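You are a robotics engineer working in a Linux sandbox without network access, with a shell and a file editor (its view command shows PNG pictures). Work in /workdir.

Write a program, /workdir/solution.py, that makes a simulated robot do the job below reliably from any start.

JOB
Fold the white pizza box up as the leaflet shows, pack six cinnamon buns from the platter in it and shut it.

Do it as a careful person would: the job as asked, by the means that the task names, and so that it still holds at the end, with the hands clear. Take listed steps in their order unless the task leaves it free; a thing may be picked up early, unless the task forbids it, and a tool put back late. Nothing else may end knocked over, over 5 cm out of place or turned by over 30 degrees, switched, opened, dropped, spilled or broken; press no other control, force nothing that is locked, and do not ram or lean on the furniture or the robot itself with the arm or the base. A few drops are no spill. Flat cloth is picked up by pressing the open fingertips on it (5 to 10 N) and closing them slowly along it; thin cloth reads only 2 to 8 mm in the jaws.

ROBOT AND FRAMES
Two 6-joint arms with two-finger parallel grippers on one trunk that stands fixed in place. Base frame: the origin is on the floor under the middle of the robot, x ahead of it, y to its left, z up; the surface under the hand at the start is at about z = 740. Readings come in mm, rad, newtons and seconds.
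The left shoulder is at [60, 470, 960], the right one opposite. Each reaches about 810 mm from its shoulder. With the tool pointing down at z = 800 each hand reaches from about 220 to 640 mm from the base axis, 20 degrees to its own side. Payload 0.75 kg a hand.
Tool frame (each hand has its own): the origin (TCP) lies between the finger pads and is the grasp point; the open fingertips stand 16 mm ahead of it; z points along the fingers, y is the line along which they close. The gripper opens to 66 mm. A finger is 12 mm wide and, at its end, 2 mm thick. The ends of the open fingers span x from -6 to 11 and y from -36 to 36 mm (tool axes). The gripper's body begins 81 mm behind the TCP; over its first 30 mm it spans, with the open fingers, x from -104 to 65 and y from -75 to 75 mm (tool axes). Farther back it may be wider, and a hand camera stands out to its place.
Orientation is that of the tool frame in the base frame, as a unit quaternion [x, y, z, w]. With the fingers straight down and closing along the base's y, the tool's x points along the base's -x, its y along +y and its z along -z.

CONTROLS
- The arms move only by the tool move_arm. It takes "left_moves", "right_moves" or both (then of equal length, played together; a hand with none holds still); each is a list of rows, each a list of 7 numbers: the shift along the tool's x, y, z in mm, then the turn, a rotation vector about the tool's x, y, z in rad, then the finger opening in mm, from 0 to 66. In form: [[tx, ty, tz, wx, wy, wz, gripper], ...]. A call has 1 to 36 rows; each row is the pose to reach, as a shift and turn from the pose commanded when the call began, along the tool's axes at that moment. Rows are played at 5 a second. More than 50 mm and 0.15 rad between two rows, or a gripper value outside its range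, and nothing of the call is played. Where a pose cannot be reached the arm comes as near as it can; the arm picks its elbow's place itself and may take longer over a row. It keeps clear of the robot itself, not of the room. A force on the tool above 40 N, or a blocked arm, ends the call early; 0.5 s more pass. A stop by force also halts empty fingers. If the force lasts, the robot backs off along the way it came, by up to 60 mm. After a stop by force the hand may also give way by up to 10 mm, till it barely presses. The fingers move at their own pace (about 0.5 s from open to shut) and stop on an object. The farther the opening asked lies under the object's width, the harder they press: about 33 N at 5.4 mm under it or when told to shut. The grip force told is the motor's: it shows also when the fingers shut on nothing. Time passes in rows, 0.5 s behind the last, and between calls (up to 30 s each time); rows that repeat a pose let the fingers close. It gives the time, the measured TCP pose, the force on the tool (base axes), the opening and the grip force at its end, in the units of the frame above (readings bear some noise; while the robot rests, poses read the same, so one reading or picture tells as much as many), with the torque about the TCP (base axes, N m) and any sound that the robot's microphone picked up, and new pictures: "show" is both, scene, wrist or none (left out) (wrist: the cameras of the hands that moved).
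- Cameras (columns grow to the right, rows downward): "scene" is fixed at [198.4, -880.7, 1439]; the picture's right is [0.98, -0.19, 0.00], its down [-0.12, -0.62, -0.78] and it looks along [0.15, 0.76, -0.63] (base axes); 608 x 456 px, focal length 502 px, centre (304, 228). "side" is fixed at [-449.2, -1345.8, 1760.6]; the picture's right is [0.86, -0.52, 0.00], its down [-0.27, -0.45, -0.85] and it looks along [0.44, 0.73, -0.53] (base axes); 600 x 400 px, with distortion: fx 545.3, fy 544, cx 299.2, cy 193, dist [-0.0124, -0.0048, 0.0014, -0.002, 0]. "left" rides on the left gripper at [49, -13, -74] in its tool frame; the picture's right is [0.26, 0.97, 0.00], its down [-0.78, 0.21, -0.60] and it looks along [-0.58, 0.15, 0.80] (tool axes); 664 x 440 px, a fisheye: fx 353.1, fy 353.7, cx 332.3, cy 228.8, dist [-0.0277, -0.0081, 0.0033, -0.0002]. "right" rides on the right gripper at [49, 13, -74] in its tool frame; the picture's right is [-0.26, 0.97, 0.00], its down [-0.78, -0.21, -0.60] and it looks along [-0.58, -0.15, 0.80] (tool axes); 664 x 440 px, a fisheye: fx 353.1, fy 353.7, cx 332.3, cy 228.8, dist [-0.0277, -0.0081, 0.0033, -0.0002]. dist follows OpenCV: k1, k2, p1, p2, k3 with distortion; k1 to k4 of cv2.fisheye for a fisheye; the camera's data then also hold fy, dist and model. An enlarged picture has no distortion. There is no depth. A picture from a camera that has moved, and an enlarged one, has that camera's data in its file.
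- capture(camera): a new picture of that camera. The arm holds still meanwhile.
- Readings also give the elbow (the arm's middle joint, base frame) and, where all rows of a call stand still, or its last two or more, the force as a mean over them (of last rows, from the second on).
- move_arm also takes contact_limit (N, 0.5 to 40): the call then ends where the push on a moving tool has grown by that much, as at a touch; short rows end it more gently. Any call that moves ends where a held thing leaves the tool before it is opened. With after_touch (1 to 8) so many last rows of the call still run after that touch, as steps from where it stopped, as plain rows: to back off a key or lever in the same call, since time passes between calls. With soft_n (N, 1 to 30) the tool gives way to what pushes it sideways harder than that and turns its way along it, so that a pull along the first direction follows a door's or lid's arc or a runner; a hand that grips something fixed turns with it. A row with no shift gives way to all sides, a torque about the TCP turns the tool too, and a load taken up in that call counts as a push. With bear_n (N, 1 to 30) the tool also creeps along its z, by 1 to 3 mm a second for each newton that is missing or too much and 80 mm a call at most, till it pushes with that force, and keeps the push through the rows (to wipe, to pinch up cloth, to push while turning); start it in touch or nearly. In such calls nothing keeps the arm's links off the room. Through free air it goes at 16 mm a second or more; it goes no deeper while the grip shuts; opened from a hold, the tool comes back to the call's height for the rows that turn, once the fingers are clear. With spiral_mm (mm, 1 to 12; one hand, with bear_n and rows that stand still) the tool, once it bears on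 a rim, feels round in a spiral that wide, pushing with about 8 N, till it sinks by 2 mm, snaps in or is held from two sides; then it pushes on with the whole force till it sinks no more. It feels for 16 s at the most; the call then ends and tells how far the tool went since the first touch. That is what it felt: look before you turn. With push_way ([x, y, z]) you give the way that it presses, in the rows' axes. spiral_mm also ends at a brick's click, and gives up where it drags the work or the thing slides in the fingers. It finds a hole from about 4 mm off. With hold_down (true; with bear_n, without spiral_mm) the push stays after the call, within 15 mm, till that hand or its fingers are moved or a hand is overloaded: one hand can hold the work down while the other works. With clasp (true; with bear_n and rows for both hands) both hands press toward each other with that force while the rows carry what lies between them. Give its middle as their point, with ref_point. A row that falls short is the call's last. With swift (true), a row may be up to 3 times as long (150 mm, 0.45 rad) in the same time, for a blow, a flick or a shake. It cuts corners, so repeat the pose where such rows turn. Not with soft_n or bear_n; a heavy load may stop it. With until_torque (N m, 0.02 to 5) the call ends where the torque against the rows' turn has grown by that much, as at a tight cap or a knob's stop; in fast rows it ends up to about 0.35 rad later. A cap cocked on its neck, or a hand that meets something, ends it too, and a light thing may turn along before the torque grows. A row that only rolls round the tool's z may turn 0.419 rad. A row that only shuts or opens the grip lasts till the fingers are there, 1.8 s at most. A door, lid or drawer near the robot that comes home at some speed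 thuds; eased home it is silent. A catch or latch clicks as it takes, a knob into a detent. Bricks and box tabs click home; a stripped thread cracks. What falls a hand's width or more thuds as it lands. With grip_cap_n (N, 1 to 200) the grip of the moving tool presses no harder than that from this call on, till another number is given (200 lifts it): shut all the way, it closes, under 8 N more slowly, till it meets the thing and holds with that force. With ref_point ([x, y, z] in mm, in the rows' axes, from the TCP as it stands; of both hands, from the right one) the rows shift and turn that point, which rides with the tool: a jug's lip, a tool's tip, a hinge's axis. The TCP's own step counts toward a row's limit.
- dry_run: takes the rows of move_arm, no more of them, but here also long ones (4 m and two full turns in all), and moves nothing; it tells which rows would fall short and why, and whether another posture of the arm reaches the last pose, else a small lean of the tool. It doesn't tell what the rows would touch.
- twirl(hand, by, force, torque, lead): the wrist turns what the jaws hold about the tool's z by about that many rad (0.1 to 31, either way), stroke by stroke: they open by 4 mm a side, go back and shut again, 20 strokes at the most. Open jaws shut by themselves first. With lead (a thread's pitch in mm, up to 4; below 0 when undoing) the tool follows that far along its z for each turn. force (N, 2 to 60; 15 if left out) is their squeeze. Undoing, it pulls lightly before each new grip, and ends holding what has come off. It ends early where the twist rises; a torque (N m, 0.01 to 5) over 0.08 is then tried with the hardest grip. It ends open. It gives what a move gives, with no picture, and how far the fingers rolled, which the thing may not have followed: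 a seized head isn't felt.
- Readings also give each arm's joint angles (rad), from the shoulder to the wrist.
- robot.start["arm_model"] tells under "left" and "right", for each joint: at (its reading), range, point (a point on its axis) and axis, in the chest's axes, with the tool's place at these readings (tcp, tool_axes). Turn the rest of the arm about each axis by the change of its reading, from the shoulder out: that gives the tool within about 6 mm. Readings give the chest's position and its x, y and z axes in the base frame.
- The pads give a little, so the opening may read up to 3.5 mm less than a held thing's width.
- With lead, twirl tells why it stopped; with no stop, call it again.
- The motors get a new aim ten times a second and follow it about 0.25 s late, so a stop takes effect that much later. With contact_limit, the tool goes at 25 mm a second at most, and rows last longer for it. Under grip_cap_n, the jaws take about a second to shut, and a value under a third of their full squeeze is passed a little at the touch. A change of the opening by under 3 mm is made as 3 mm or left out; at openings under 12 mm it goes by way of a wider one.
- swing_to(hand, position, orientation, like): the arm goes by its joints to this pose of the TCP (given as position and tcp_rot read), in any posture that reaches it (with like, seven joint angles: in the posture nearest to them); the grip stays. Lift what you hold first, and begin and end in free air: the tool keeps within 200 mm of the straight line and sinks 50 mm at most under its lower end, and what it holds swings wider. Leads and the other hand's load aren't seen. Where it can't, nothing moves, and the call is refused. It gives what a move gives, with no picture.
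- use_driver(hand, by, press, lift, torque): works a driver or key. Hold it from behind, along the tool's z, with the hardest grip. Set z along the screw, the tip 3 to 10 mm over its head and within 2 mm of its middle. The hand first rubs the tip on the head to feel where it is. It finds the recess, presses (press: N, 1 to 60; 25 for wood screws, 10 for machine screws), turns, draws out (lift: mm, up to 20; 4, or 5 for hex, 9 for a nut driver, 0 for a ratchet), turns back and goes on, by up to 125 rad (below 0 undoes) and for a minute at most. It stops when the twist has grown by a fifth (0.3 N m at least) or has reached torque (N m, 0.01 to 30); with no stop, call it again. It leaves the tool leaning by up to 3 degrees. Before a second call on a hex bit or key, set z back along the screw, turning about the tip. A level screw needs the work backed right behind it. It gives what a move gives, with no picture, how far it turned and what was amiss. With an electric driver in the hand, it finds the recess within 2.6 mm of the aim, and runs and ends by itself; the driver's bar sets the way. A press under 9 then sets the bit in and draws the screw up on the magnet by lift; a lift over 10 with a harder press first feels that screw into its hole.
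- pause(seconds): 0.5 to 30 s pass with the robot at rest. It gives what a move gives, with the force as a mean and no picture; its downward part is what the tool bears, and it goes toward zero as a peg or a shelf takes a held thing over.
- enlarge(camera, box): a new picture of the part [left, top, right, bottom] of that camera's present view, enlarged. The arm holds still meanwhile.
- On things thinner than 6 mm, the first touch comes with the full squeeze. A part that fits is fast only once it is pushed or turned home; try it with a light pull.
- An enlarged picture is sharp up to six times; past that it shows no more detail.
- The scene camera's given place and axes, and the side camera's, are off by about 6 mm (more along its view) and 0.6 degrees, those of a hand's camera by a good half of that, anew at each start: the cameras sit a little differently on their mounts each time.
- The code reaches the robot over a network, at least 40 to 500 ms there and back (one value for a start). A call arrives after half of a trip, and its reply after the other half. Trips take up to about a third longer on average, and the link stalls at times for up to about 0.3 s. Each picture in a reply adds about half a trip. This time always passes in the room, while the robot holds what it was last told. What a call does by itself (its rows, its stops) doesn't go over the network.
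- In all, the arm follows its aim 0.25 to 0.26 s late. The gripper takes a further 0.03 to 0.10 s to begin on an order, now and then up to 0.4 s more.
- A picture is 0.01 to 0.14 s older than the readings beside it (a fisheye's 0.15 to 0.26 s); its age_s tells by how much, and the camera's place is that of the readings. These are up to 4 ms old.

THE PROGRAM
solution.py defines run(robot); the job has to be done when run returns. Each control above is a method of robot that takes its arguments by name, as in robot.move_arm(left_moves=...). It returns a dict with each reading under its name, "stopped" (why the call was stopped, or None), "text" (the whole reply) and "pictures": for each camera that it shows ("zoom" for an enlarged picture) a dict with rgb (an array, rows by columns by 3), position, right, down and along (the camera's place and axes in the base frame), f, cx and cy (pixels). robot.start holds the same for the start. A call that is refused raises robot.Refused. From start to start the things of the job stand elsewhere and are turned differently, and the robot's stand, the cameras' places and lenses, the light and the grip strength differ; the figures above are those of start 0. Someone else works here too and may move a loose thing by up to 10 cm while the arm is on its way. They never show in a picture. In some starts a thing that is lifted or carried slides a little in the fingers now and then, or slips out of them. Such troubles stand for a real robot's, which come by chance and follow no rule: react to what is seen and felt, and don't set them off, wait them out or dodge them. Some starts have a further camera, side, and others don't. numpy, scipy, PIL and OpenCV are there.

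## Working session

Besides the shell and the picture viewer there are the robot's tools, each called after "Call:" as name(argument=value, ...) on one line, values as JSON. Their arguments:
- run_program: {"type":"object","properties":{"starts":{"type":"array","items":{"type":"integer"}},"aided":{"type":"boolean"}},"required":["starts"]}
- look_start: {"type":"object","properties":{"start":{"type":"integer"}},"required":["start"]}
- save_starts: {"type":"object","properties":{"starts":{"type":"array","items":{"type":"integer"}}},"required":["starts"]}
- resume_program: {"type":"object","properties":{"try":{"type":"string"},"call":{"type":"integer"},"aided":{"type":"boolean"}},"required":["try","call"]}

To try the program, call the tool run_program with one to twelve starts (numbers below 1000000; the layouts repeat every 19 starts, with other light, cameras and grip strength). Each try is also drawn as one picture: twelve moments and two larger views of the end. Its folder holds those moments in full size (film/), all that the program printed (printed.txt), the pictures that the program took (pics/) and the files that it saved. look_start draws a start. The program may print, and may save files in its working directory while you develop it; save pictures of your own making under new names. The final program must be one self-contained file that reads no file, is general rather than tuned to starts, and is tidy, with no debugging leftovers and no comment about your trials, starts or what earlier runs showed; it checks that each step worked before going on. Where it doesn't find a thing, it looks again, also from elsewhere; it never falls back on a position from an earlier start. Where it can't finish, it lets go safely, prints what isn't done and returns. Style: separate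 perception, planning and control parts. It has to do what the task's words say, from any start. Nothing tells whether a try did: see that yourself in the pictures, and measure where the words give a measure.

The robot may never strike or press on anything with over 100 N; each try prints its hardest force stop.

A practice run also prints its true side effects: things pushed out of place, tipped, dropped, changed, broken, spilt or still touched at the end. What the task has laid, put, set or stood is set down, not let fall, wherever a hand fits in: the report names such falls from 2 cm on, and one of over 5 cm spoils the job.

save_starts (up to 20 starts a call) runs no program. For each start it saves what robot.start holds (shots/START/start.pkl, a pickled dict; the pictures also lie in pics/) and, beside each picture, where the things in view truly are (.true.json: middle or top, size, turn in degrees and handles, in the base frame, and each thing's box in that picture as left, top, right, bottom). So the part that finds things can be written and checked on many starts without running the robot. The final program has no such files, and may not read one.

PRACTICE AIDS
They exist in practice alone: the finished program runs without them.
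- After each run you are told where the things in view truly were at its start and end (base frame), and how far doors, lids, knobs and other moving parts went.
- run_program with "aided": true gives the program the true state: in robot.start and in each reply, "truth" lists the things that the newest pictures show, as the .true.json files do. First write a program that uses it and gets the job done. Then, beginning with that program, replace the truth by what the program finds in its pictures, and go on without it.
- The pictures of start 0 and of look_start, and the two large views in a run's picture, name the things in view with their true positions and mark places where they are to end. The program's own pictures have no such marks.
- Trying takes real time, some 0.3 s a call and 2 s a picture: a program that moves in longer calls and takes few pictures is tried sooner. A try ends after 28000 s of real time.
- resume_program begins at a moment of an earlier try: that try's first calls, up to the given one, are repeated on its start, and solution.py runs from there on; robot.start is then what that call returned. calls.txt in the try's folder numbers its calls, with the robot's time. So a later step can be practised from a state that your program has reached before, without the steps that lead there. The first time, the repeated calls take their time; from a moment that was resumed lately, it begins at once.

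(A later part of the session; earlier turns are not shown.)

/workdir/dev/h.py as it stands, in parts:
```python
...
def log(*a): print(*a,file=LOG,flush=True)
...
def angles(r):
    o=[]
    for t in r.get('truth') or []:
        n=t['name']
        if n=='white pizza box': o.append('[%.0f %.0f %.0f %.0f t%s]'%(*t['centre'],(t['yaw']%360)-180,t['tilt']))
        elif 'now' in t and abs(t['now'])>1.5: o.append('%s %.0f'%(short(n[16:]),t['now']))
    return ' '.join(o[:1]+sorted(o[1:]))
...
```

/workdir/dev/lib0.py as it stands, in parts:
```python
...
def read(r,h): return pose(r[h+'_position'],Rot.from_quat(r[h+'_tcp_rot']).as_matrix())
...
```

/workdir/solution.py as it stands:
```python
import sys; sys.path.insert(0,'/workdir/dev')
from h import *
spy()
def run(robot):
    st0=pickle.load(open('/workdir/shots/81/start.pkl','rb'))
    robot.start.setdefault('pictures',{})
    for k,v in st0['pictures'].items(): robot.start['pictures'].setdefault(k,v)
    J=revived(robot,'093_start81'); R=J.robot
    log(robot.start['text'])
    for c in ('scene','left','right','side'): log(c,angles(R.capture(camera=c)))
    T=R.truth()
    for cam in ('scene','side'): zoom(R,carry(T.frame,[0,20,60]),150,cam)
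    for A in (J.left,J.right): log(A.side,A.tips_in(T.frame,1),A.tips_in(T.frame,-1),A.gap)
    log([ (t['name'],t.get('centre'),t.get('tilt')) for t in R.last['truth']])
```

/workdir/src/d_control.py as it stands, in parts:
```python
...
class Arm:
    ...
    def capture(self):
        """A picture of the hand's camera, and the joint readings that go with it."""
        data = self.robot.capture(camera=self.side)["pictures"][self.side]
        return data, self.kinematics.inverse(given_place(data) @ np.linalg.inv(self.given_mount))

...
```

Call:
resume_program(try="093_start81", call=1067, aided=true)

```text
start 81: the program ran to its end; ended at 1670 s after 8 calls; force stops 0; side effects: buns box back is still touched; buns box lid is still touched; picture: runs/097_start81/film.png
truly, at the start (base frame, mm): white pizza box middle [394.0, -260.0, 741.0], turned 158.0 degrees; cinnamon bun middle [428.0, 146.0, 762.0], turned 2.0 degrees; white pizza box inside top [394.0, -261.0, 743.0], turned 158.0 degrees; cinnamon bun middle [258.0, 133.0, 762.0], turned 94.0 degrees; cinnamon bun middle [265.0, 49.0, 762.0], turned 161.0 degrees; cinnamon bun middle [343.0, 140.0, 762.0], turned -132.0 degrees; cinnamon bun middle [434.0, 62.0, 762.0], turned 69.0 degrees; cinnamon bun middle [349.0, 56.0, 762.0], turned -65.0 degrees; platter middle [346.0, 98.0, 745.0], turned -86.0 degrees; white pizza box front wall middle [436.0, -155.0, 741.0], turned to -0.0 degrees (shut 90.0, open 0.0); white pizza box right front ear middle [317.0, -108.0, 741.0], turned to -0.0 degrees (shut 90.0, open 0.0); white pizza box right side middle [275.0, -213.0, 741.0], turned to 0.0 degrees (shut 90.0, open 0.0); white pizza box wall top middle [447.0, -127.0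, 741.0], turned to -0.0 degrees (shut 90.0, open 0.0); white pizza box inner wall middle [458.0, -99.0, 741.0], turned to -0.0 degrees (shut 90.0, open 0.0); white pizza box back wall middle [353.0, -365.0, 741.0], turned to -0.0 degrees (shut 90.0, open 0.0); white pizza box right back ear middle [234.0, -317.0, 741.0], turned to 0.0 degrees (shut 90.0, open 0.0)
truly, at the end (base frame, mm): white pizza box middle [310.0, -92.0, 741.0], turned -175.0 degrees; cinnamon bun middle [249.0, -66.0, 755.0], turned -123.0 degrees; white pizza box lid flap middle [303.0, -19.0, 817.0], turned to 89.7 degrees (shut 90.0, open 0.0); white pizza box wall top middle [302.0, -9.0, 795.0], turned to 82.4 degrees (shut 90.0, open 0.0); white pizza box back wall middle [318.0, -180.0, 768.0], turned to 86.1 degrees (shut 90.0, open 0.0); white pizza box inner wall middle [303.0, -12.0, 769.0], turned to 96.8 degrees (shut 90.0, open 0.0); white pizza box lid middle [311.0, -103.0, 816.0], turned to 78.4 degrees (shut 90.0, open 0.0); white pizza box front wall middle [302.0, -5.0, 768.0], turned to 89.5 degrees (shut 90.0, open 0.0); white pizza box left back ear middle [390.0, -168.0, 768.0], turned to 89.3 degrees (shut 90.0, open 0.0); white pizza box right back ear middle [246.0, -182.0, 768.0], turned to 89.3 degrees (shut 90.0, open 0.0); white pizza box left front ear middle [375.0, -2.0, 768.0], turned to 89.6 degrees (shut 90.0, open 0.0); white pizza box right front ear middle [230.0, -16.0, 769.0], turned to 89.6 degrees (shut 90.0, open 0.0); white pizza box left lid wing middle [407.0, -85.0, 797.0], turned to 89.4 degrees (shut 90.0, open 0.0); white pizza box right lid wing middle [214.0, -104.0, 797.0], turned to 91.1 degrees (shut 90.0, open 0.0); white pizza box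 left side middle [412.0, -82.0, 768.0], turned to 89.1 degrees (shut 90.0, open 0.0); white pizza box right side middle [209.0, -101.0, 768.0], turned to 89.0 degrees (shut 90.0, open 0.0)
truly, parts that move: white pizza box front wall turns from 90 (shut) to 0 (open) degrees: -0 at the start, -0 to 90.5 on the way, 89.5 at the end; white pizza box right front ear turns from 90 (shut) to 0 (open) degrees: -0 at the start, -0 to 89.6 on the way, 89.6 at the end; white pizza box right side turns from 90 (shut) to 0 (open) degrees: 0 at the start, 0 to 89 on the way, 89 at the end; white pizza box wall top turns from 90 (shut) to 0 (open) degrees: -0 at the start, -0 to 83.7 on the way, 82.4 at the end; white pizza box inner wall turns from 90 (shut) to 0 (open) degrees: -0 at the start, -0 to 96.8 on the way, 96.8 at the end; white pizza box back wall turns from 90 (shut) to 0 (open) degrees: -0 at the start, -0 to 90.5 on the way, 86.1 at the end; white pizza box right back ear turns from 90 (shut) to 0 (open) degrees: 0 at the start, 0 to 90 on the way, 89.3 at the end; white pizza box left front ear turns from 90 (shut) to 0 (open) degrees: 89.6 at the start, 89.6 to 90.1 on the way, 89.6 at the end
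```

```bash
cd /workdir; cat runs/097_start81/log.txt | cut -c1-1500; cat > dev/M <<'E'
#!/usr/bin/env python3
"""montage: dev/M width cols files"""
import sys
from PIL import Image,ImageDraw
W,C=int(sys.argv[1]),int(sys.argv[2]); fs=sys.argv[3:]; H=W*3//4; M=Image.new('RGB',(W*C,H*((len(fs)+C-1)//C)))
for i,f in enumerate(fs):
    im=Image.open(f).convert('RGB'); im=im.resize((W,W*im.height//im.width)); ImageDraw.Draw(im).text((4,4),f.split('/')[-1],fill=(255,255,0)); M.paste(im,(W*(i%C),H*(i//C)))
M.save('/tmp/m.png')
E
chmod +x dev/M; ls runs/097_start81/pics; python3 dev/M 700 2 $(ls runs/097_start81/pics/*.png | grep -v "000_\|scene\|side" | tail -4)
```

```text
t: 1669.4
left_position: [311.2, -25.9, 827.8]
left_tcp_rot: [-0.021, 0.984, -0.173, 0.021]
left_force: [-3.4, 4.5, 22.0]
left_torque: [-0.57, 0.12, -0.09]
left_finger_gap: 58.4
left_grasp_force: 0.7
left_joint angles: [1.056, 0.654, 0.0, 1.426, 0.188, 0.742, 0.979]
left_elbow: [172.9, 270.1, 1161.9]
right_position: [313.6, -165.2, 817.4]
right_tcp_rot: [-0.081, 0.938, 0.336, -0.039]
right_force: [-2.2, -2.7, 2.5]
right_torque: [-0.08, -0.06, 0.01]
right_finger_gap: 61.4
right_grasp_force: 0.0
right_joint angles: [0.572, 0.367, 0.0, 2.175, 1.176, 0.698, -0.578]
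right_elbow: [196.9, -382.1, 1218.9]
left joints allow a turn about the tool's z of: [4.014, -2.094]
chest position: [-0.3, 0.2, 960.0]
chest axes: [[1.0, 0.0, 0.0003], [0.0, 1.0, -0.0002], [-0.0003, 0.0002, 1.0]]
stops so far: 4, the hardest at 48 N
scene [310 -92 741 5 t0] bw 86 fw 90 iw 97 l 78 lbe 89 lf 90 rbe 89 wt 82
left [310 -92 741 5 t0] bw 86 fw 90 iw 97 l 78 lbe 89 lf 90 rbe 89 wt 82
right [310 -92 741 5 t0] bw 86 fw 90 iw 97 l 78 lbe 89 lf 90 rbe 89 wt 82
side lf 90 bw 86 fw 90 iw 97 l 78 ls 89 rfe 90 rlw 91 rs 89 wt 82
   zoom [310 -92 741 5 t0] bw 86 fw 90 iw 97 l 78 lf 90 ls 89 rbe 89 rfe 90 rlw 91 rs 89 wt 82
   zoom [310 -92 741 5 t0] bw 86 fw 90 iw 97 l 78 lbe 89 lf 90 lfe 90 llw 89 ls 89 rbe 89 rfe 90 rlw 91 rs 89 wt 82
left [13.  83.3 67.3] [12.9 29.5 90.1] 58.4
right [  9.6 -43.2  86.8] [ 10.4 -90.3  47.4] 61.4
[('white pizza box', [310.0, -92.0, 741.0], 0), ('cinnamon bun', [249.0, -66.0, 755.0], 0), ('white pizza box lid flap', [303.0, -19.0, 817.0], None), ('white pizza box wall top', [302.0, -9.0, 795.0], None), ('white pizza box back wall', [318.0, -180.0, 768.0], None), ('white pizza box inner wall', [303.0, -12.0, 769.0], None), ('white pizza box lid', [311.0, -103.0, 816.0], None), ('white pizza box front wall', [302.0, -5.0, 768.0], None), ('white pizza box left back ear', [390.0, -168.0, 768.0], None), ('white pizza box right back ear', [246.0, -182.0, 768.0], None), ('white pizza box left front ear', [375.0, -2.0, 768.0], None), ('white pizza box right front ear', [230.0, -16.0, 769.0], None), ('white pizza box left lid wing', [407.0, -85.0, 797.0], None), ('white pizza box right lid wing', [214.0, -104.0, 797.0], None), ('white pizza box left side', [412.0, -82.0, 768.0], None), ('white pizza box right side', [209.0, -101.0, 768.0], None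)]
1135_scene.json
1135_scene.png
1136_left.json
1136_left.png
1137_right.json
1137_right.png
1138_side.json
1138_side.png
1139_scene.json
1139_scene.png
1140_zoom.json
1140_zoom.png
1141_side.json
1141_side.png
1142_zoom.json
1142_zoom.png
```

View /tmp/m.png

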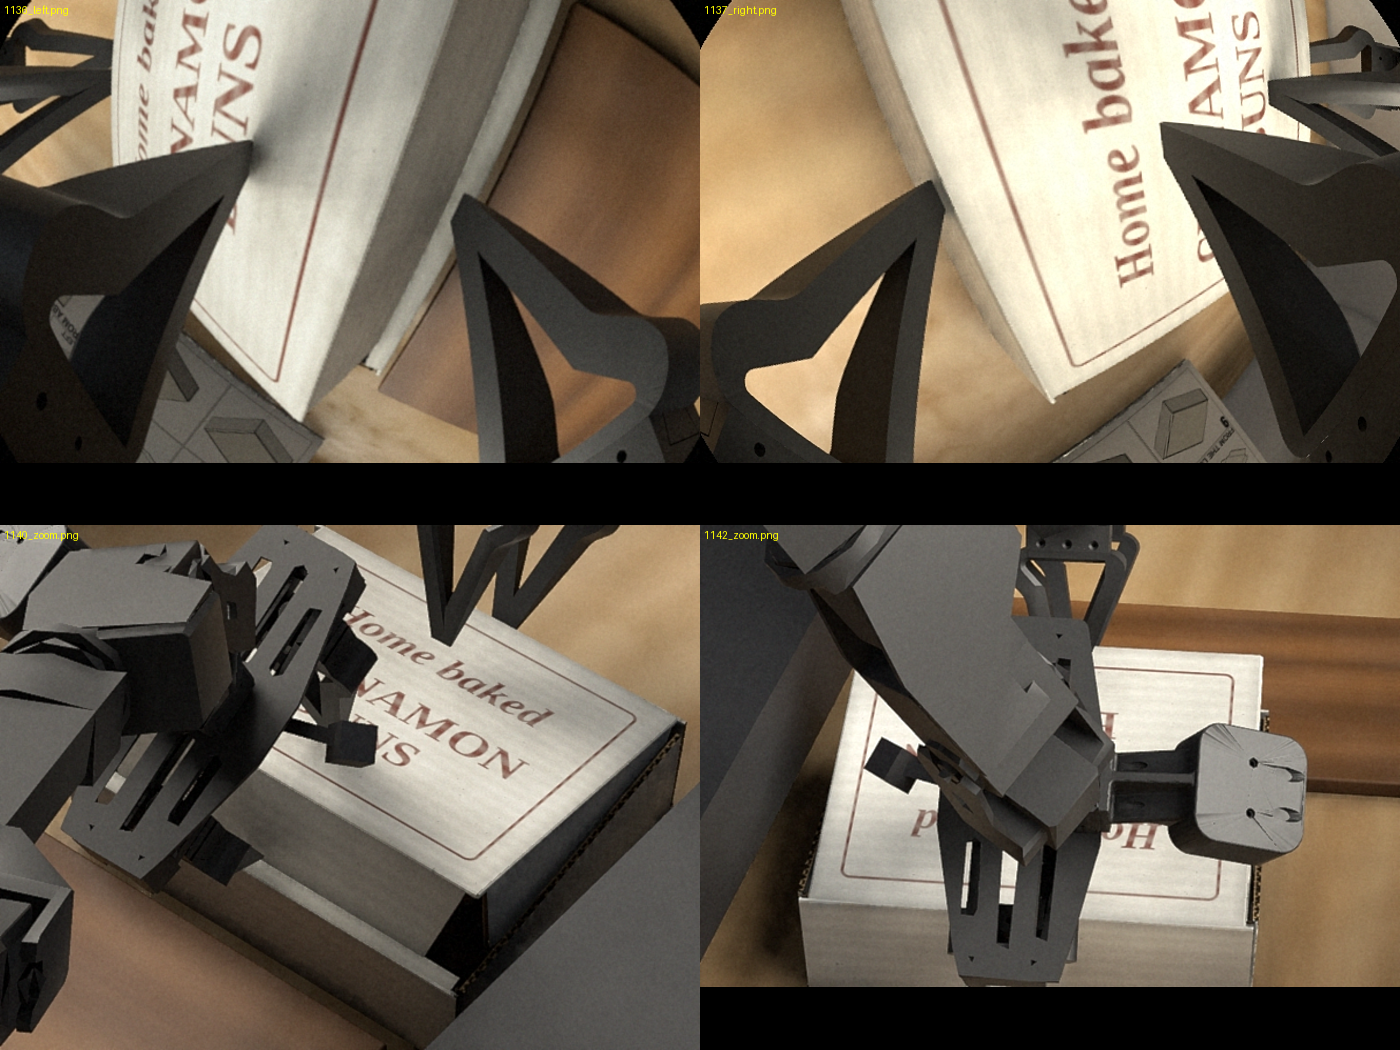

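```bash
cd /workdir; python3 - <<'E'
s=open('solution.py').read()
s=s.replace("log(robot.start['text'])","log(robot.start['left_force'],robot.start['left_grasp_force'])").replace("    log([ (t['name'],t.get('centre'),t.get('tilt')) for t in R.last['truth']])\n","")
s=s.replace("for c in ('scene','left','right','side'): log(c,angles(R.capture(camera=c)))","for c in ('scene','left'): R.capture(camera=c)").replace("for cam in ('scene','side')","for cam in ('scene',)")
open('solution.py','w').write(s)
E
cp solution.py dev/x_peek81.py
```

```text
(no output)
```

Call:
resume_program(try="093_start81", call=1063, aided=true)

```text
start 81: the program ran to its end; ended at 1664 s after 4 calls; force stops 0; side effects: buns box back is still touched; buns box lid is still touched; buns box flap is still touched; picture: runs/098_start81/film.png
truly, at the start (base frame, mm): white pizza box middle [394.0, -260.0, 741.0], turned 158.0 degrees; cinnamon bun middle [428.0, 146.0, 762.0], turned 2.0 degrees; white pizza box inside top [394.0, -261.0, 743.0], turned 158.0 degrees; cinnamon bun middle [258.0, 133.0, 762.0], turned 94.0 degrees; cinnamon bun middle [265.0, 49.0, 762.0], turned 161.0 degrees; cinnamon bun middle [343.0, 140.0, 762.0], turned -132.0 degrees; cinnamon bun middle [434.0, 62.0, 762.0], turned 69.0 degrees; cinnamon bun middle [349.0, 56.0, 762.0], turned -65.0 degrees; platter middle [346.0, 98.0, 745.0], turned -86.0 degrees; white pizza box front wall middle [436.0, -155.0, 741.0], turned to -0.0 degrees (shut 90.0, open 0.0); white pizza box right front ear middle [317.0, -108.0, 741.0], turned to -0.0 degrees (shut 90.0, open 0.0); white pizza box right side middle [275.0, -213.0, 741.0], turned to 0.0 degrees (shut 90.0, open 0.0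); white pizza box wall top middle [447.0, -127.0, 741.0], turned to -0.0 degrees (shut 90.0, open 0.0); white pizza box inner wall middle [458.0, -99.0, 741.0], turned to -0.0 degrees (shut 90.0, open 0.0); white pizza box back wall middle [353.0, -365.0, 741.0], turned to -0.0 degrees (shut 90.0, open 0.0); white pizza box right back ear middle [234.0, -317.0, 741.0], turned to 0.0 degrees (shut 90.0, open 0.0)
truly, at the end (base frame, mm): white pizza box middle [311.0, -97.0, 741.0], turned -174.0 degrees; cinnamon bun middle [372.0, -133.0, 755.0], turned -93.0 degrees; white pizza box inside top [311.0, -99.0, 743.0], turned -174.0 degrees; cinnamon bun middle [254.0, -141.0, 755.0], turned 86.0 degrees; cinnamon bun middle [308.0, -136.0, 755.0], turned -143.0 degrees; cinnamon bun middle [362.0, -62.0, 755.0], turned 5.0 degrees; cinnamon bun middle [250.0, -72.0, 755.0], turned -122.0 degrees; cinnamon bun middle [300.0, -70.0, 755.0], turned 78.0 degrees; white pizza box lid flap middle [305.0, -37.0, 857.0], turned to 102.2 degrees (shut 90.0, open 0.0); white pizza box back wall middle [320.0, -184.0, 768.0], turned to 89.6 degrees (shut 90.0, open 0.0); white pizza box lid middle [313.0, -114.0, 836.0], turned to 59.7 degrees (shut 90.0, open 0.0); white pizza box wall top middle [303.0, -14.0, 795.0], turned to 82.4 degrees (shut 90.0, open 0.0); white pizza box left back ear middle [392.0, -173.0, 768.0], turned to 89.6 degrees (shut 90.0, open 0.0); white pizza box right back ear middle [247.0, -187.0, 769.0], turned to 89.6 degrees (shut 90.0, open 0.0); white pizza box inner wall middle [303.0, -18.0, 769.0], turned to 96.8 degrees (shut 90.0, open 0.0); white pizza box front wall middle [302.0, -11.0, 768.0], turned to 89.5 degrees (shut 90.0, open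 0.0)
truly, parts that move: white pizza box front wall turns from 90 (shut) to 0 (open) degrees: -0 at the start, -0 to 90.5 on the way, 89.5 at the end; white pizza box right front ear turns from 90 (shut) to 0 (open) degrees: -0 at the start, -0 to -0 on the way, -0 at the end; white pizza box right side turns from 90 (shut) to 0 (open) degrees: 0 at the start, 0 to 89 on the way, 89 at the end; white pizza box wall top turns from 90 (shut) to 0 (open) degrees: -0 at the start, -0 to 83.7 on the way, 82.4 at the end; white pizza box inner wall turns from 90 (shut) to 0 (open) degrees: -0 at the start, -0 to 96.8 on the way, 96.8 at the end; white pizza box back wall turns from 90 (shut) to 0 (open) degrees: -0 at the start, -0 to 90.5 on the way, 89.6 at the end; white pizza box right back ear turns from 90 (shut) to 0 (open) degrees: 0 at the start, 0 to 90 on the way, 89.6 at the end; white pizza box left front ear turns from 90 (shut) to 0 (open) degrees: 89.6 at the start, 89.6 to 90.1 on the way, 89.6 at the end
```

Call:
resume_program(try="093_start81", call=1065, aided=true)

```text
start 81: the program ran to its end; ended at 1667 s after 4 calls; force stops 0; side effects: buns box back is still touched; buns box lid is still touched; buns box flap is still touched; picture: runs/099_start81/film.png
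truly, at the start (base frame, mm): white pizza box middle [394.0, -260.0, 741.0], turned 158.0 degrees; cinnamon bun middle [428.0, 146.0, 762.0], turned 2.0 degrees; white pizza box inside top [394.0, -261.0, 743.0], turned 158.0 degrees; cinnamon bun middle [258.0, 133.0, 762.0], turned 94.0 degrees; cinnamon bun middle [265.0, 49.0, 762.0], turned 161.0 degrees; cinnamon bun middle [343.0, 140.0, 762.0], turned -132.0 degrees; cinnamon bun middle [434.0, 62.0, 762.0], turned 69.0 degrees; cinnamon bun middle [349.0, 56.0, 762.0], turned -65.0 degrees; platter middle [346.0, 98.0, 745.0], turned -86.0 degrees; white pizza box front wall middle [436.0, -155.0, 741.0], turned to -0.0 degrees (shut 90.0, open 0.0); white pizza box right front ear middle [317.0, -108.0, 741.0], turned to -0.0 degrees (shut 90.0, open 0.0); white pizza box right side middle [275.0, -213.0, 741.0], turned to 0.0 degrees (shut 90.0, open 0.0); white pizza box wall top middle [447.0, -127.0, 741.0], turned to -0.0 degrees (shut 90.0, open 0.0); white pizza box inner wall middle [458.0, -99.0, 741.0], turned to -0.0 degrees (shut 90.0, open 0.0); white pizza box back wall middle [353.0, -365.0, 741.0], turned to -0.0 degrees (shut 90.0, open 0.0); white pizza box right back ear middle [234.0, -317.0, 741.0], turned to 0.0 degrees (shut 90.0, open 0.0)
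truly, at the end (base frame, mm): white pizza box middle [311.0, -97.0, 741.0], turned -174.0 degrees; cinnamon bun middle [362.0, -62.0, 755.0], turned 5.0 degrees; cinnamon bun middle [250.0, -72.0, 755.0], turned -122.0 degrees; cinnamon bun middle [300.0, -70.0, 755.0], turned 78.0 degrees; white pizza box lid flap middle [305.0, -30.0, 808.0], turned to 111.1 degrees (shut 90.0, open 0.0); white pizza box wall top middle [303.0, -14.0, 795.0], turned to 82.4 degrees (shut 90.0, open 0.0); white pizza box back wall middle [320.0, -184.0, 768.0], turned to 88.2 degrees (shut 90.0, open 0.0); white pizza box inner wall middle [304.0, -18.0, 769.0], turned to 96.8 degrees (shut 90.0, open 0.0); white pizza box front wall middle [303.0, -11.0, 768.0], turned to 89.5 degrees (shut 90.0, open 0.0); white pizza box lid middle [312.0, -106.0, 812.0], turned to 79.2 degrees (shut 90.0, open 0.0); white pizza box right back ear middle [247.0, -187.0, 769.0], turned to 89.5 degrees (shut 90.0, open 0.0); white pizza box right front ear middle [231.0, -21.0, 769.0], turned to 89.6 degrees (shut 90.0, open 0.0); white pizza box left lid wing middle [408.0, -88.0, 793.0], turned to 89.7 degrees (shut 90.0, open 0.0); white pizza box right lid wing middle [216.0, -107.0, 793.0], turned to 91.6 degrees (shut 90.0, open 0.0); white pizza box left side middle [413.0, -87.0, 768.0], turned to 89.1 degrees (shut 90.0, open 0.0); white pizza box right side middle [210.0, -107.0, 768.0], turned to 89.0 degrees (shut 90.0, open 0.0)
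truly, parts that move: white pizza box front wall turns from 90 (shut) to 0 (open) degrees: -0 at the start, -0 to 89.5 on the way, 89.5 at the end; white pizza box right front ear turns from 90 (shut) to 0 (open) degrees: -0 at the start, -0 to 89.6 on the way, 89.6 at the end; white pizza box right side turns from 90 (shut) to 0 (open) degrees: 0 at the start, 0 to 89 on the way, 89 at the end; white pizza box wall top turns from 90 (shut) to 0 (open) degrees: -0 at the start, -0 to 82.4 on the way, 82.4 at the end; white pizza box inner wall turns from 90 (shut) to 0 (open) degrees: -0 at the start, -0 to 96.8 on the way, 96.8 at the end; white pizza box back wall turns from 90 (shut) to 0 (open) degrees: -0 at the start, -0 to 89.5 on the way, 88.2 at the end; white pizza box right back ear turns from 90 (shut) to 0 (open) degrees: 0 at the start, 0 to 89.5 on the way, 89.5 at the end; white pizza box lid flap turns from 90 (shut) to 0 (open) degrees: 101.2 at the start, 101.2 to 111.1 on the way, 111.1 at the end
```

```bash
cd /workdir; cat runs/098_start81/log.txt runs/099_start81/log.txt | cut -c1-300; python3 dev/M 700 2 $(ls runs/09[89]_start81/pics/*.png | grep -v "000_\|scene\|side")
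```

```text
[0.8, 2.3, 5.9] 1.2
   zoom [311 -97 741 6 t0] bw 90 fw 90 iw 97 l 60 lbe 90 lf 102 rbe 90 wt 82
left [  9.9  67.8 100.6] [  9.3  35.  130.2] 44.2
right [ 10.2 -40.3  87.1] [  9.9 -87.7  47.5] 61.8
[-0.4, 3.1, 6.0] 3.3
   zoom [311 -97 741 6 t0] bw 88 fw 90 iw 97 l 79 lf 111 llw 90 ls 89 rbe 90 rfe 90 rlw 92 rs 89 wt 82
left [ 9.8 68.1 66.9] [ 9.6 45.4 87.1] 30.4
right [ 10.5 -41.1  86.8] [ 10.2 -88.7  47.2] 61.9
```

View /tmp/m.png

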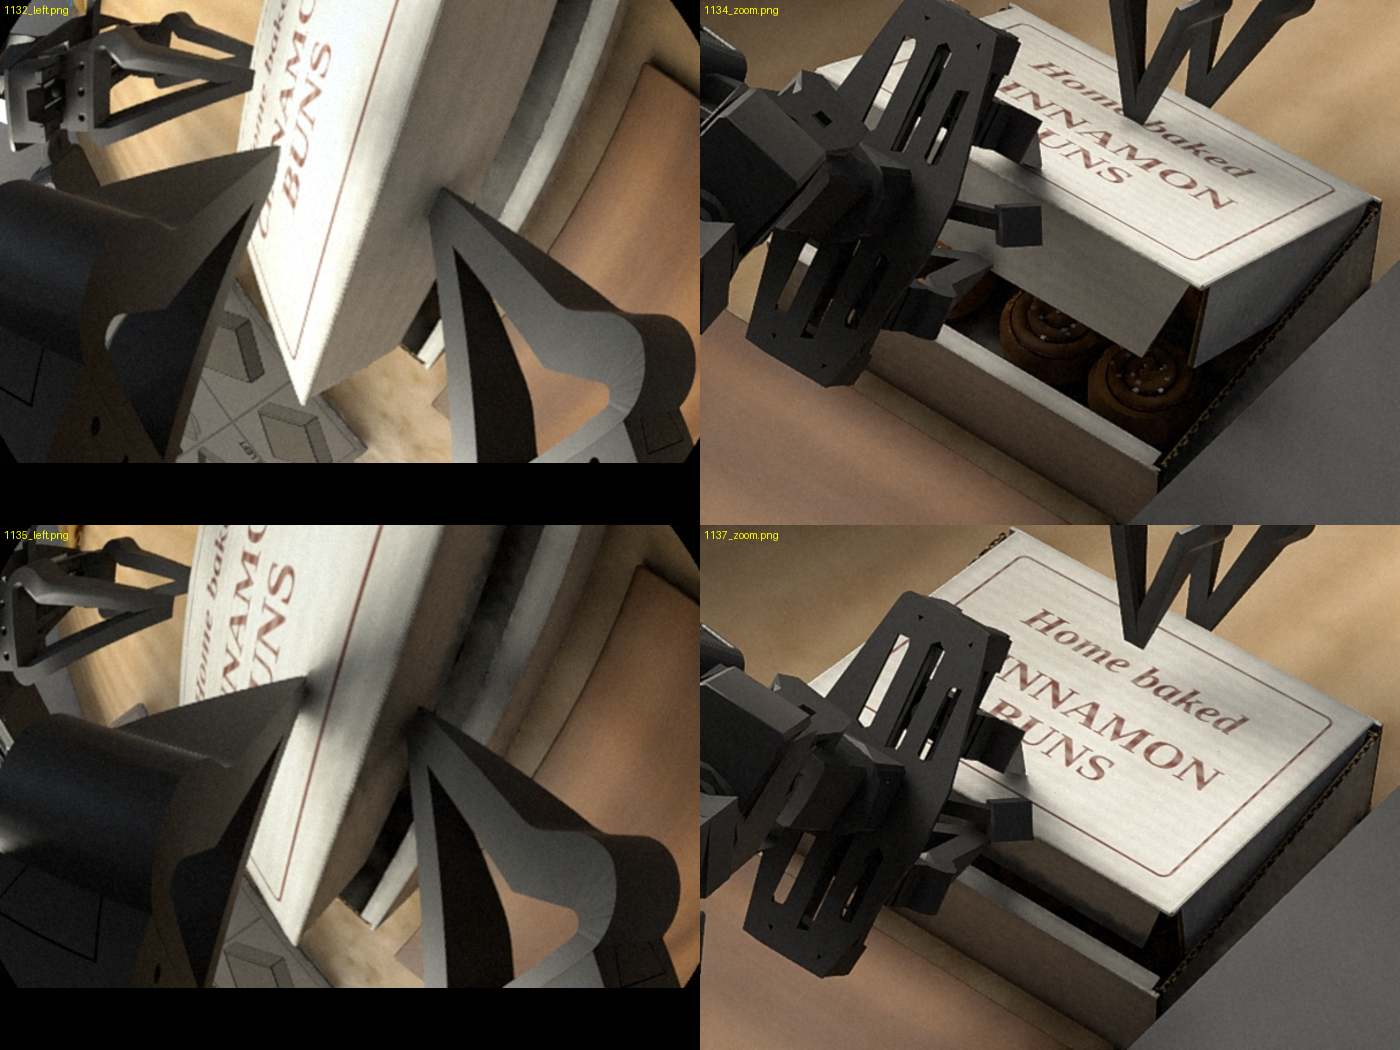

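Call:
resume_program(try="093_start81", call=1080, aided=true)

```text
start 81: the program ran to its end; ended at 1690 s after 4 calls; force stops 0; side effects: none; picture: runs/100_start81/film.png
truly, at the start (base frame, mm): white pizza box middle [394.0, -260.0, 741.0], turned 158.0 degrees; cinnamon bun middle [428.0, 146.0, 762.0], turned 2.0 degrees; white pizza box inside top [394.0, -261.0, 743.0], turned 158.0 degrees; cinnamon bun middle [258.0, 133.0, 762.0], turned 94.0 degrees; cinnamon bun middle [265.0, 49.0, 762.0], turned 161.0 degrees; cinnamon bun middle [343.0, 140.0, 762.0], turned -132.0 degrees; cinnamon bun middle [434.0, 62.0, 762.0], turned 69.0 degrees; cinnamon bun middle [349.0, 56.0, 762.0], turned -65.0 degrees; platter middle [346.0, 98.0, 745.0], turned -86.0 degrees; white pizza box front wall middle [436.0, -155.0, 741.0], turned to -0.0 degrees (shut 90.0, open 0.0); white pizza box right front ear middle [317.0, -108.0, 741.0], turned to -0.0 degrees (shut 90.0, open 0.0); white pizza box right side middle [275.0, -213.0, 741.0], turned to 0.0 degrees (shut 90.0, open 0.0); white pizza box wall top middle [447.0, -127.0, 741.0], turned to -0.0 degrees (shut 90.0, open 0.0); white pizza box inner wall middle [458.0, -99.0, 741.0], turned to -0.0 degrees (shut 90.0, open 0.0); white pizza box back wall middle [353.0, -365.0, 741.0], turned to -0.0 degrees (shut 90.0, open 0.0); white pizza box right back ear middle [234.0, -317.0, 741.0], turned to 0.0 degrees (shut 90.0, open 0.0)
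truly, at the end (base frame, mm): white pizza box middle [307.0, -86.0, 741.0], turned -175.0 degrees; cinnamon bun middle [249.0, -129.0, 755.0], turned 85.0 degrees; cinnamon bun middle [359.0, -52.0, 755.0], turned 4.0 degrees; cinnamon bun middle [246.0, -60.0, 755.0], turned -123.0 degrees; cinnamon bun middle [296.0, -59.0, 755.0], turned 76.0 degrees; white pizza box lid flap middle [301.0, -14.0, 852.0], turned to 65.1 degrees (shut 90.0, open 0.0); white pizza box lid middle [309.0, -104.0, 830.0], turned to 69.3 degrees (shut 90.0, open 0.0); white pizza box wall top middle [301.0, -3.0, 795.0], turned to 82.4 degrees (shut 90.0, open 0.0); white pizza box left lid wing middle [405.0, -84.0, 813.0], turned to 89.2 degrees (shut 90.0, open 0.0); white pizza box right lid wing middle [211.0, -99.0, 813.0], turned to 90.1 degrees (shut 90.0, open 0.0); platter middle [346.0, 95.0, 745.0], turned -85.0 degrees; white pizza box front wall middle [300.0, 1.0, 768.0], turned to 89.5 degrees (shut 90.0, open 0.0); white pizza box inner wall middle [301.0, -7.0, 769.0], turned to 96.8 degrees (shut 90.0, open 0.0); white pizza box back wall middle [314.0, -175.0, 768.0], turned to 84.8 degrees (shut 90.0, open 0.0); white pizza box right back ear middle [241.0, -175.0, 769.0], turned to 89.2 degrees (shut 90.0, open 0.0); white pizza box right front ear middle [228.0, -9.0, 769.0], turned to 89.6 degrees (shut 90.0, open 0.0)
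truly, parts that move: white pizza box front wall turns from 90 (shut) to 0 (open) degrees: -0 at the start, -0 to 89.5 on the way, 89.5 at the end; white pizza box right front ear turns from 90 (shut) to 0 (open) degrees: -0 at the start, -0 to 89.6 on the way, 89.6 at the end; white pizza box right side turns from 90 (shut) to 0 (open) degrees: 0 at the start, 0 to 89 on the way, 89 at the end; white pizza box wall top turns from 90 (shut) to 0 (open) degrees: -0 at the start, -0 to 82.4 on the way, 82.4 at the end; white pizza box inner wall turns from 90 (shut) to 0 (open) degrees: -0 at the start, -0 to 96.8 on the way, 96.8 at the end; white pizza box back wall turns from 90 (shut) to 0 (open) degrees: -0 at the start, -0 to 86.3 on the way, 84.8 at the end; white pizza box right back ear turns from 90 (shut) to 0 (open) degrees: 0 at the start, 0 to 89.2 on the way, 89.2 at the end; white pizza box lid flap turns from 90 (shut) to 0 (open) degrees: 89.8 at the start, 65.1 to 89.9 on the way, 65.1 at the end
```

Call:
resume_program(try="093_start81", call=1123, aided=true)

```text
start 81: the program ran to its end; ended at 1790 s after 4 calls; force stops 1, the hardest at 45 N; side effects: buns box lid is still touched; picture: runs/101_start81/film.png
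truly, at the start (base frame, mm): white pizza box middle [394.0, -260.0, 741.0], turned 158.0 degrees; cinnamon bun middle [428.0, 146.0, 762.0], turned 2.0 degrees; white pizza box inside top [394.0, -261.0, 743.0], turned 158.0 degrees; cinnamon bun middle [258.0, 133.0, 762.0], turned 94.0 degrees; cinnamon bun middle [265.0, 49.0, 762.0], turned 161.0 degrees; cinnamon bun middle [343.0, 140.0, 762.0], turned -132.0 degrees; cinnamon bun middle [434.0, 62.0, 762.0], turned 69.0 degrees; cinnamon bun middle [349.0, 56.0, 762.0], turned -65.0 degrees; platter middle [346.0, 98.0, 745.0], turned -86.0 degrees; white pizza box front wall middle [436.0, -155.0, 741.0], turned to -0.0 degrees (shut 90.0, open 0.0); white pizza box right front ear middle [317.0, -108.0, 741.0], turned to -0.0 degrees (shut 90.0, open 0.0); white pizza box right side middle [275.0, -213.0, 741.0], turned to 0.0 degrees (shut 90.0, open 0.0); white pizza box wall top middle [447.0, -127.0, 741.0], turned to -0.0 degrees (shut 90.0, open 0.0); white pizza box inner wall middle [458.0, -99.0, 741.0], turned to -0.0 degrees (shut 90.0, open 0.0); white pizza box back wall middle [353.0, -365.0, 741.0], turned to -0.0 degrees (shut 90.0, open 0.0); white pizza box right back ear middle [234.0, -317.0, 741.0], turned to 0.0 degrees (shut 90.0, open 0.0)
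truly, at the end (base frame, mm): white pizza box middle [321.0, -119.0, 741.0], turned -175.0 degrees; cinnamon bun middle [382.0, -156.0, 755.0], turned -94.0 degrees; white pizza box inside top [321.0, -121.0, 743.0], turned -175.0 degrees; cinnamon bun middle [263.0, -162.0, 755.0], turned 86.0 degrees; cinnamon bun middle [317.0, -158.0, 755.0], turned -144.0 degrees; cinnamon bun middle [372.0, -83.0, 755.0], turned 4.0 degrees; cinnamon bun middle [260.0, -91.0, 755.0], turned -123.0 degrees; cinnamon bun middle [310.0, -90.0, 755.0], turned 77.0 degrees; white pizza box wall top middle [314.0, -36.0, 795.0], turned to 84.6 degrees (shut 90.0, open 0.0); white pizza box lid middle [327.0, -191.0, 857.0], turned to 61.0 degrees (shut 90.0, open 0.0); white pizza box inner wall middle [314.0, -40.0, 769.0], turned to 94.6 degrees (shut 90.0, open 0.0); white pizza box front wall middle [314.0, -33.0, 768.0], turned to 89.5 degrees (shut 90.0, open 0.0); white pizza box right front ear middle [242.0, -42.0, 769.0], turned to 89.6 degrees (shut 90.0, open 0.0); white pizza box lid flap middle [322.0, -127.0, 929.0], turned to 53.8 degrees (shut 90.0, open 0.0); white pizza box right lid wing middle [229.0, -179.0, 850.0], turned to 90.0 degrees (shut 90.0, open 0.0); white pizza box back wall middle [329.0, -219.0, 765.0], turned to 59.8 degrees (shut 90.0, open 0.0)
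truly, parts that move: white pizza box front wall turns from 90 (shut) to 0 (open) degrees: -0 at the start, -0 to 90.5 on the way, 89.5 at the end; white pizza box right front ear turns from 90 (shut) to 0 (open) degrees: -0 at the start, -0 to 89.6 on the way, 89.6 at the end; white pizza box right side turns from 90 (shut) to 0 (open) degrees: 0 at the start, 0 to 89 on the way, 89 at the end; white pizza box wall top turns from 90 (shut) to 0 (open) degrees: -0 at the start, -0 to 84.6 on the way, 84.6 at the end; white pizza box inner wall turns from 90 (shut) to 0 (open) degrees: -0 at the start, -0 to 96.8 on the way, 94.6 at the end; white pizza box back wall turns from 90 (shut) to 0 (open) degrees: -0 at the start, -0 to 87.3 on the way, 59.8 at the end; white pizza box right back ear turns from 90 (shut) to 0 (open) degrees: 0 at the start, 0 to 0 on the way, 0 at the end; white pizza box lid flap turns from 90 (shut) to 0 (open) degrees: 65.1 at the start, 39.5 to 65.1 on the way, 53.8 at the end
```

```bash
cd /workdir; cat runs/10[01]_start81/log.txt | cut -c1-300; python3 dev/M 700 2 $(ls runs/10[01]_start81/pics/*.png | grep -v "000_\|scene\|side")
```

```text
[0.4, -2.1, -3.9] 0.1
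   zoom [307 -86 741 5 t0] bw 85 fw 90 iw 97 l 69 lf 65 llw 89 rbe 89 rfe 90 rlw 90 wt 82
left [ 96.8 168.1 237.8] [ 33.1 184.6 233.4] 66.0
right [ 11.9 -46.1 289.1] [ 13.  -96.7 246.8] 66.0
[1.8, -0.9, -0.2] 16.2
   zoom [321 -119 741 5 t0] bw 60 fw 90 iw 95 l 61 lf 54 rfe 90 rlw 90 wt 85
left [ 8.  63.2 56.1] [ 8.  63.2 56.1] 0.0
right [ -0.5 -55.1 151.4] [ -1.1 -99.3 102.4] 66.0
```

View /tmp/m.png

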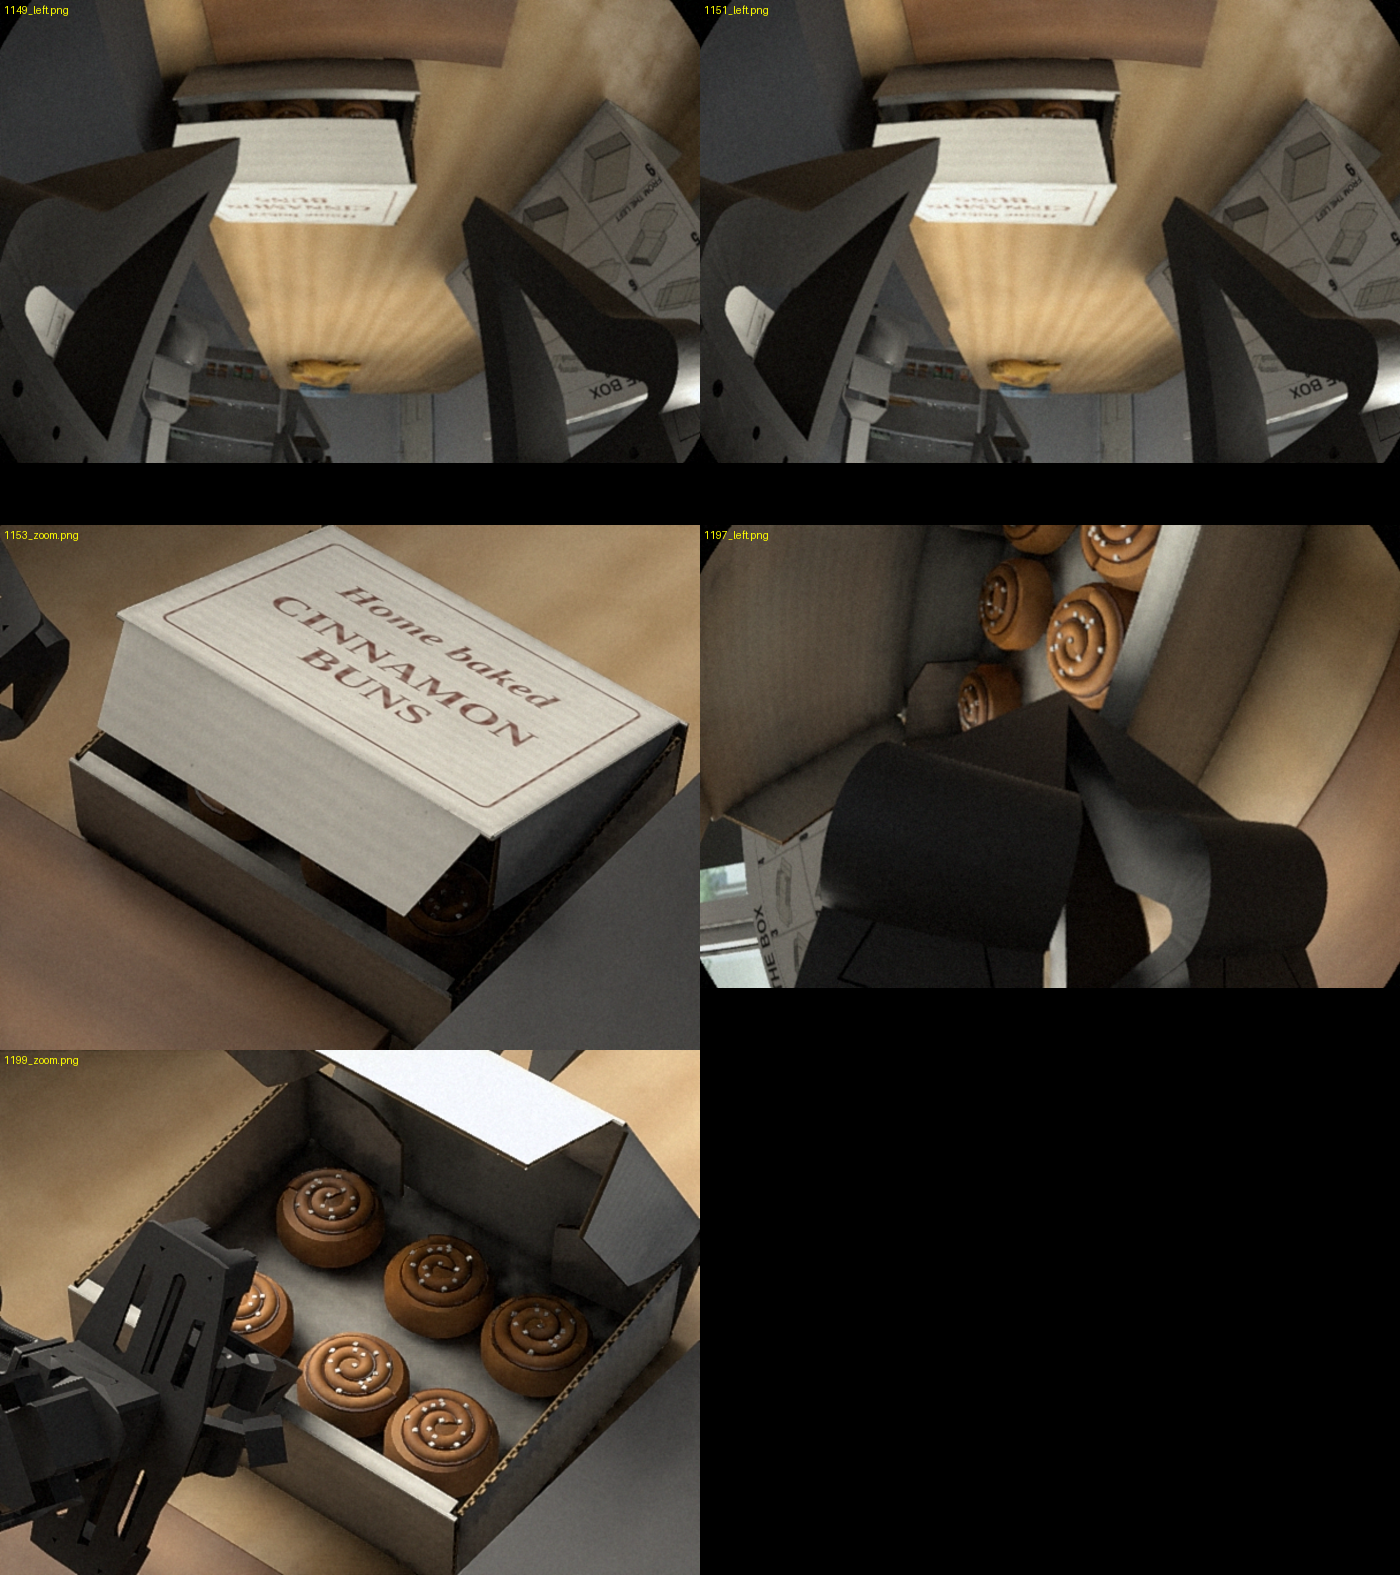

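```bash
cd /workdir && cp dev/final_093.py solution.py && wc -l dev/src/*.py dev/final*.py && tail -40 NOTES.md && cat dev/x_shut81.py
```

```text
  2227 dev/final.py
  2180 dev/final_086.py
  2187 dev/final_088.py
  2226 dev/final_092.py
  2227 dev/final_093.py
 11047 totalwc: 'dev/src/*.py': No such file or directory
```

```bash
cd /workdir && cat dev/src/e_job.py
```

```text
cat: dev/src/e_job.py: No such file or directory
```

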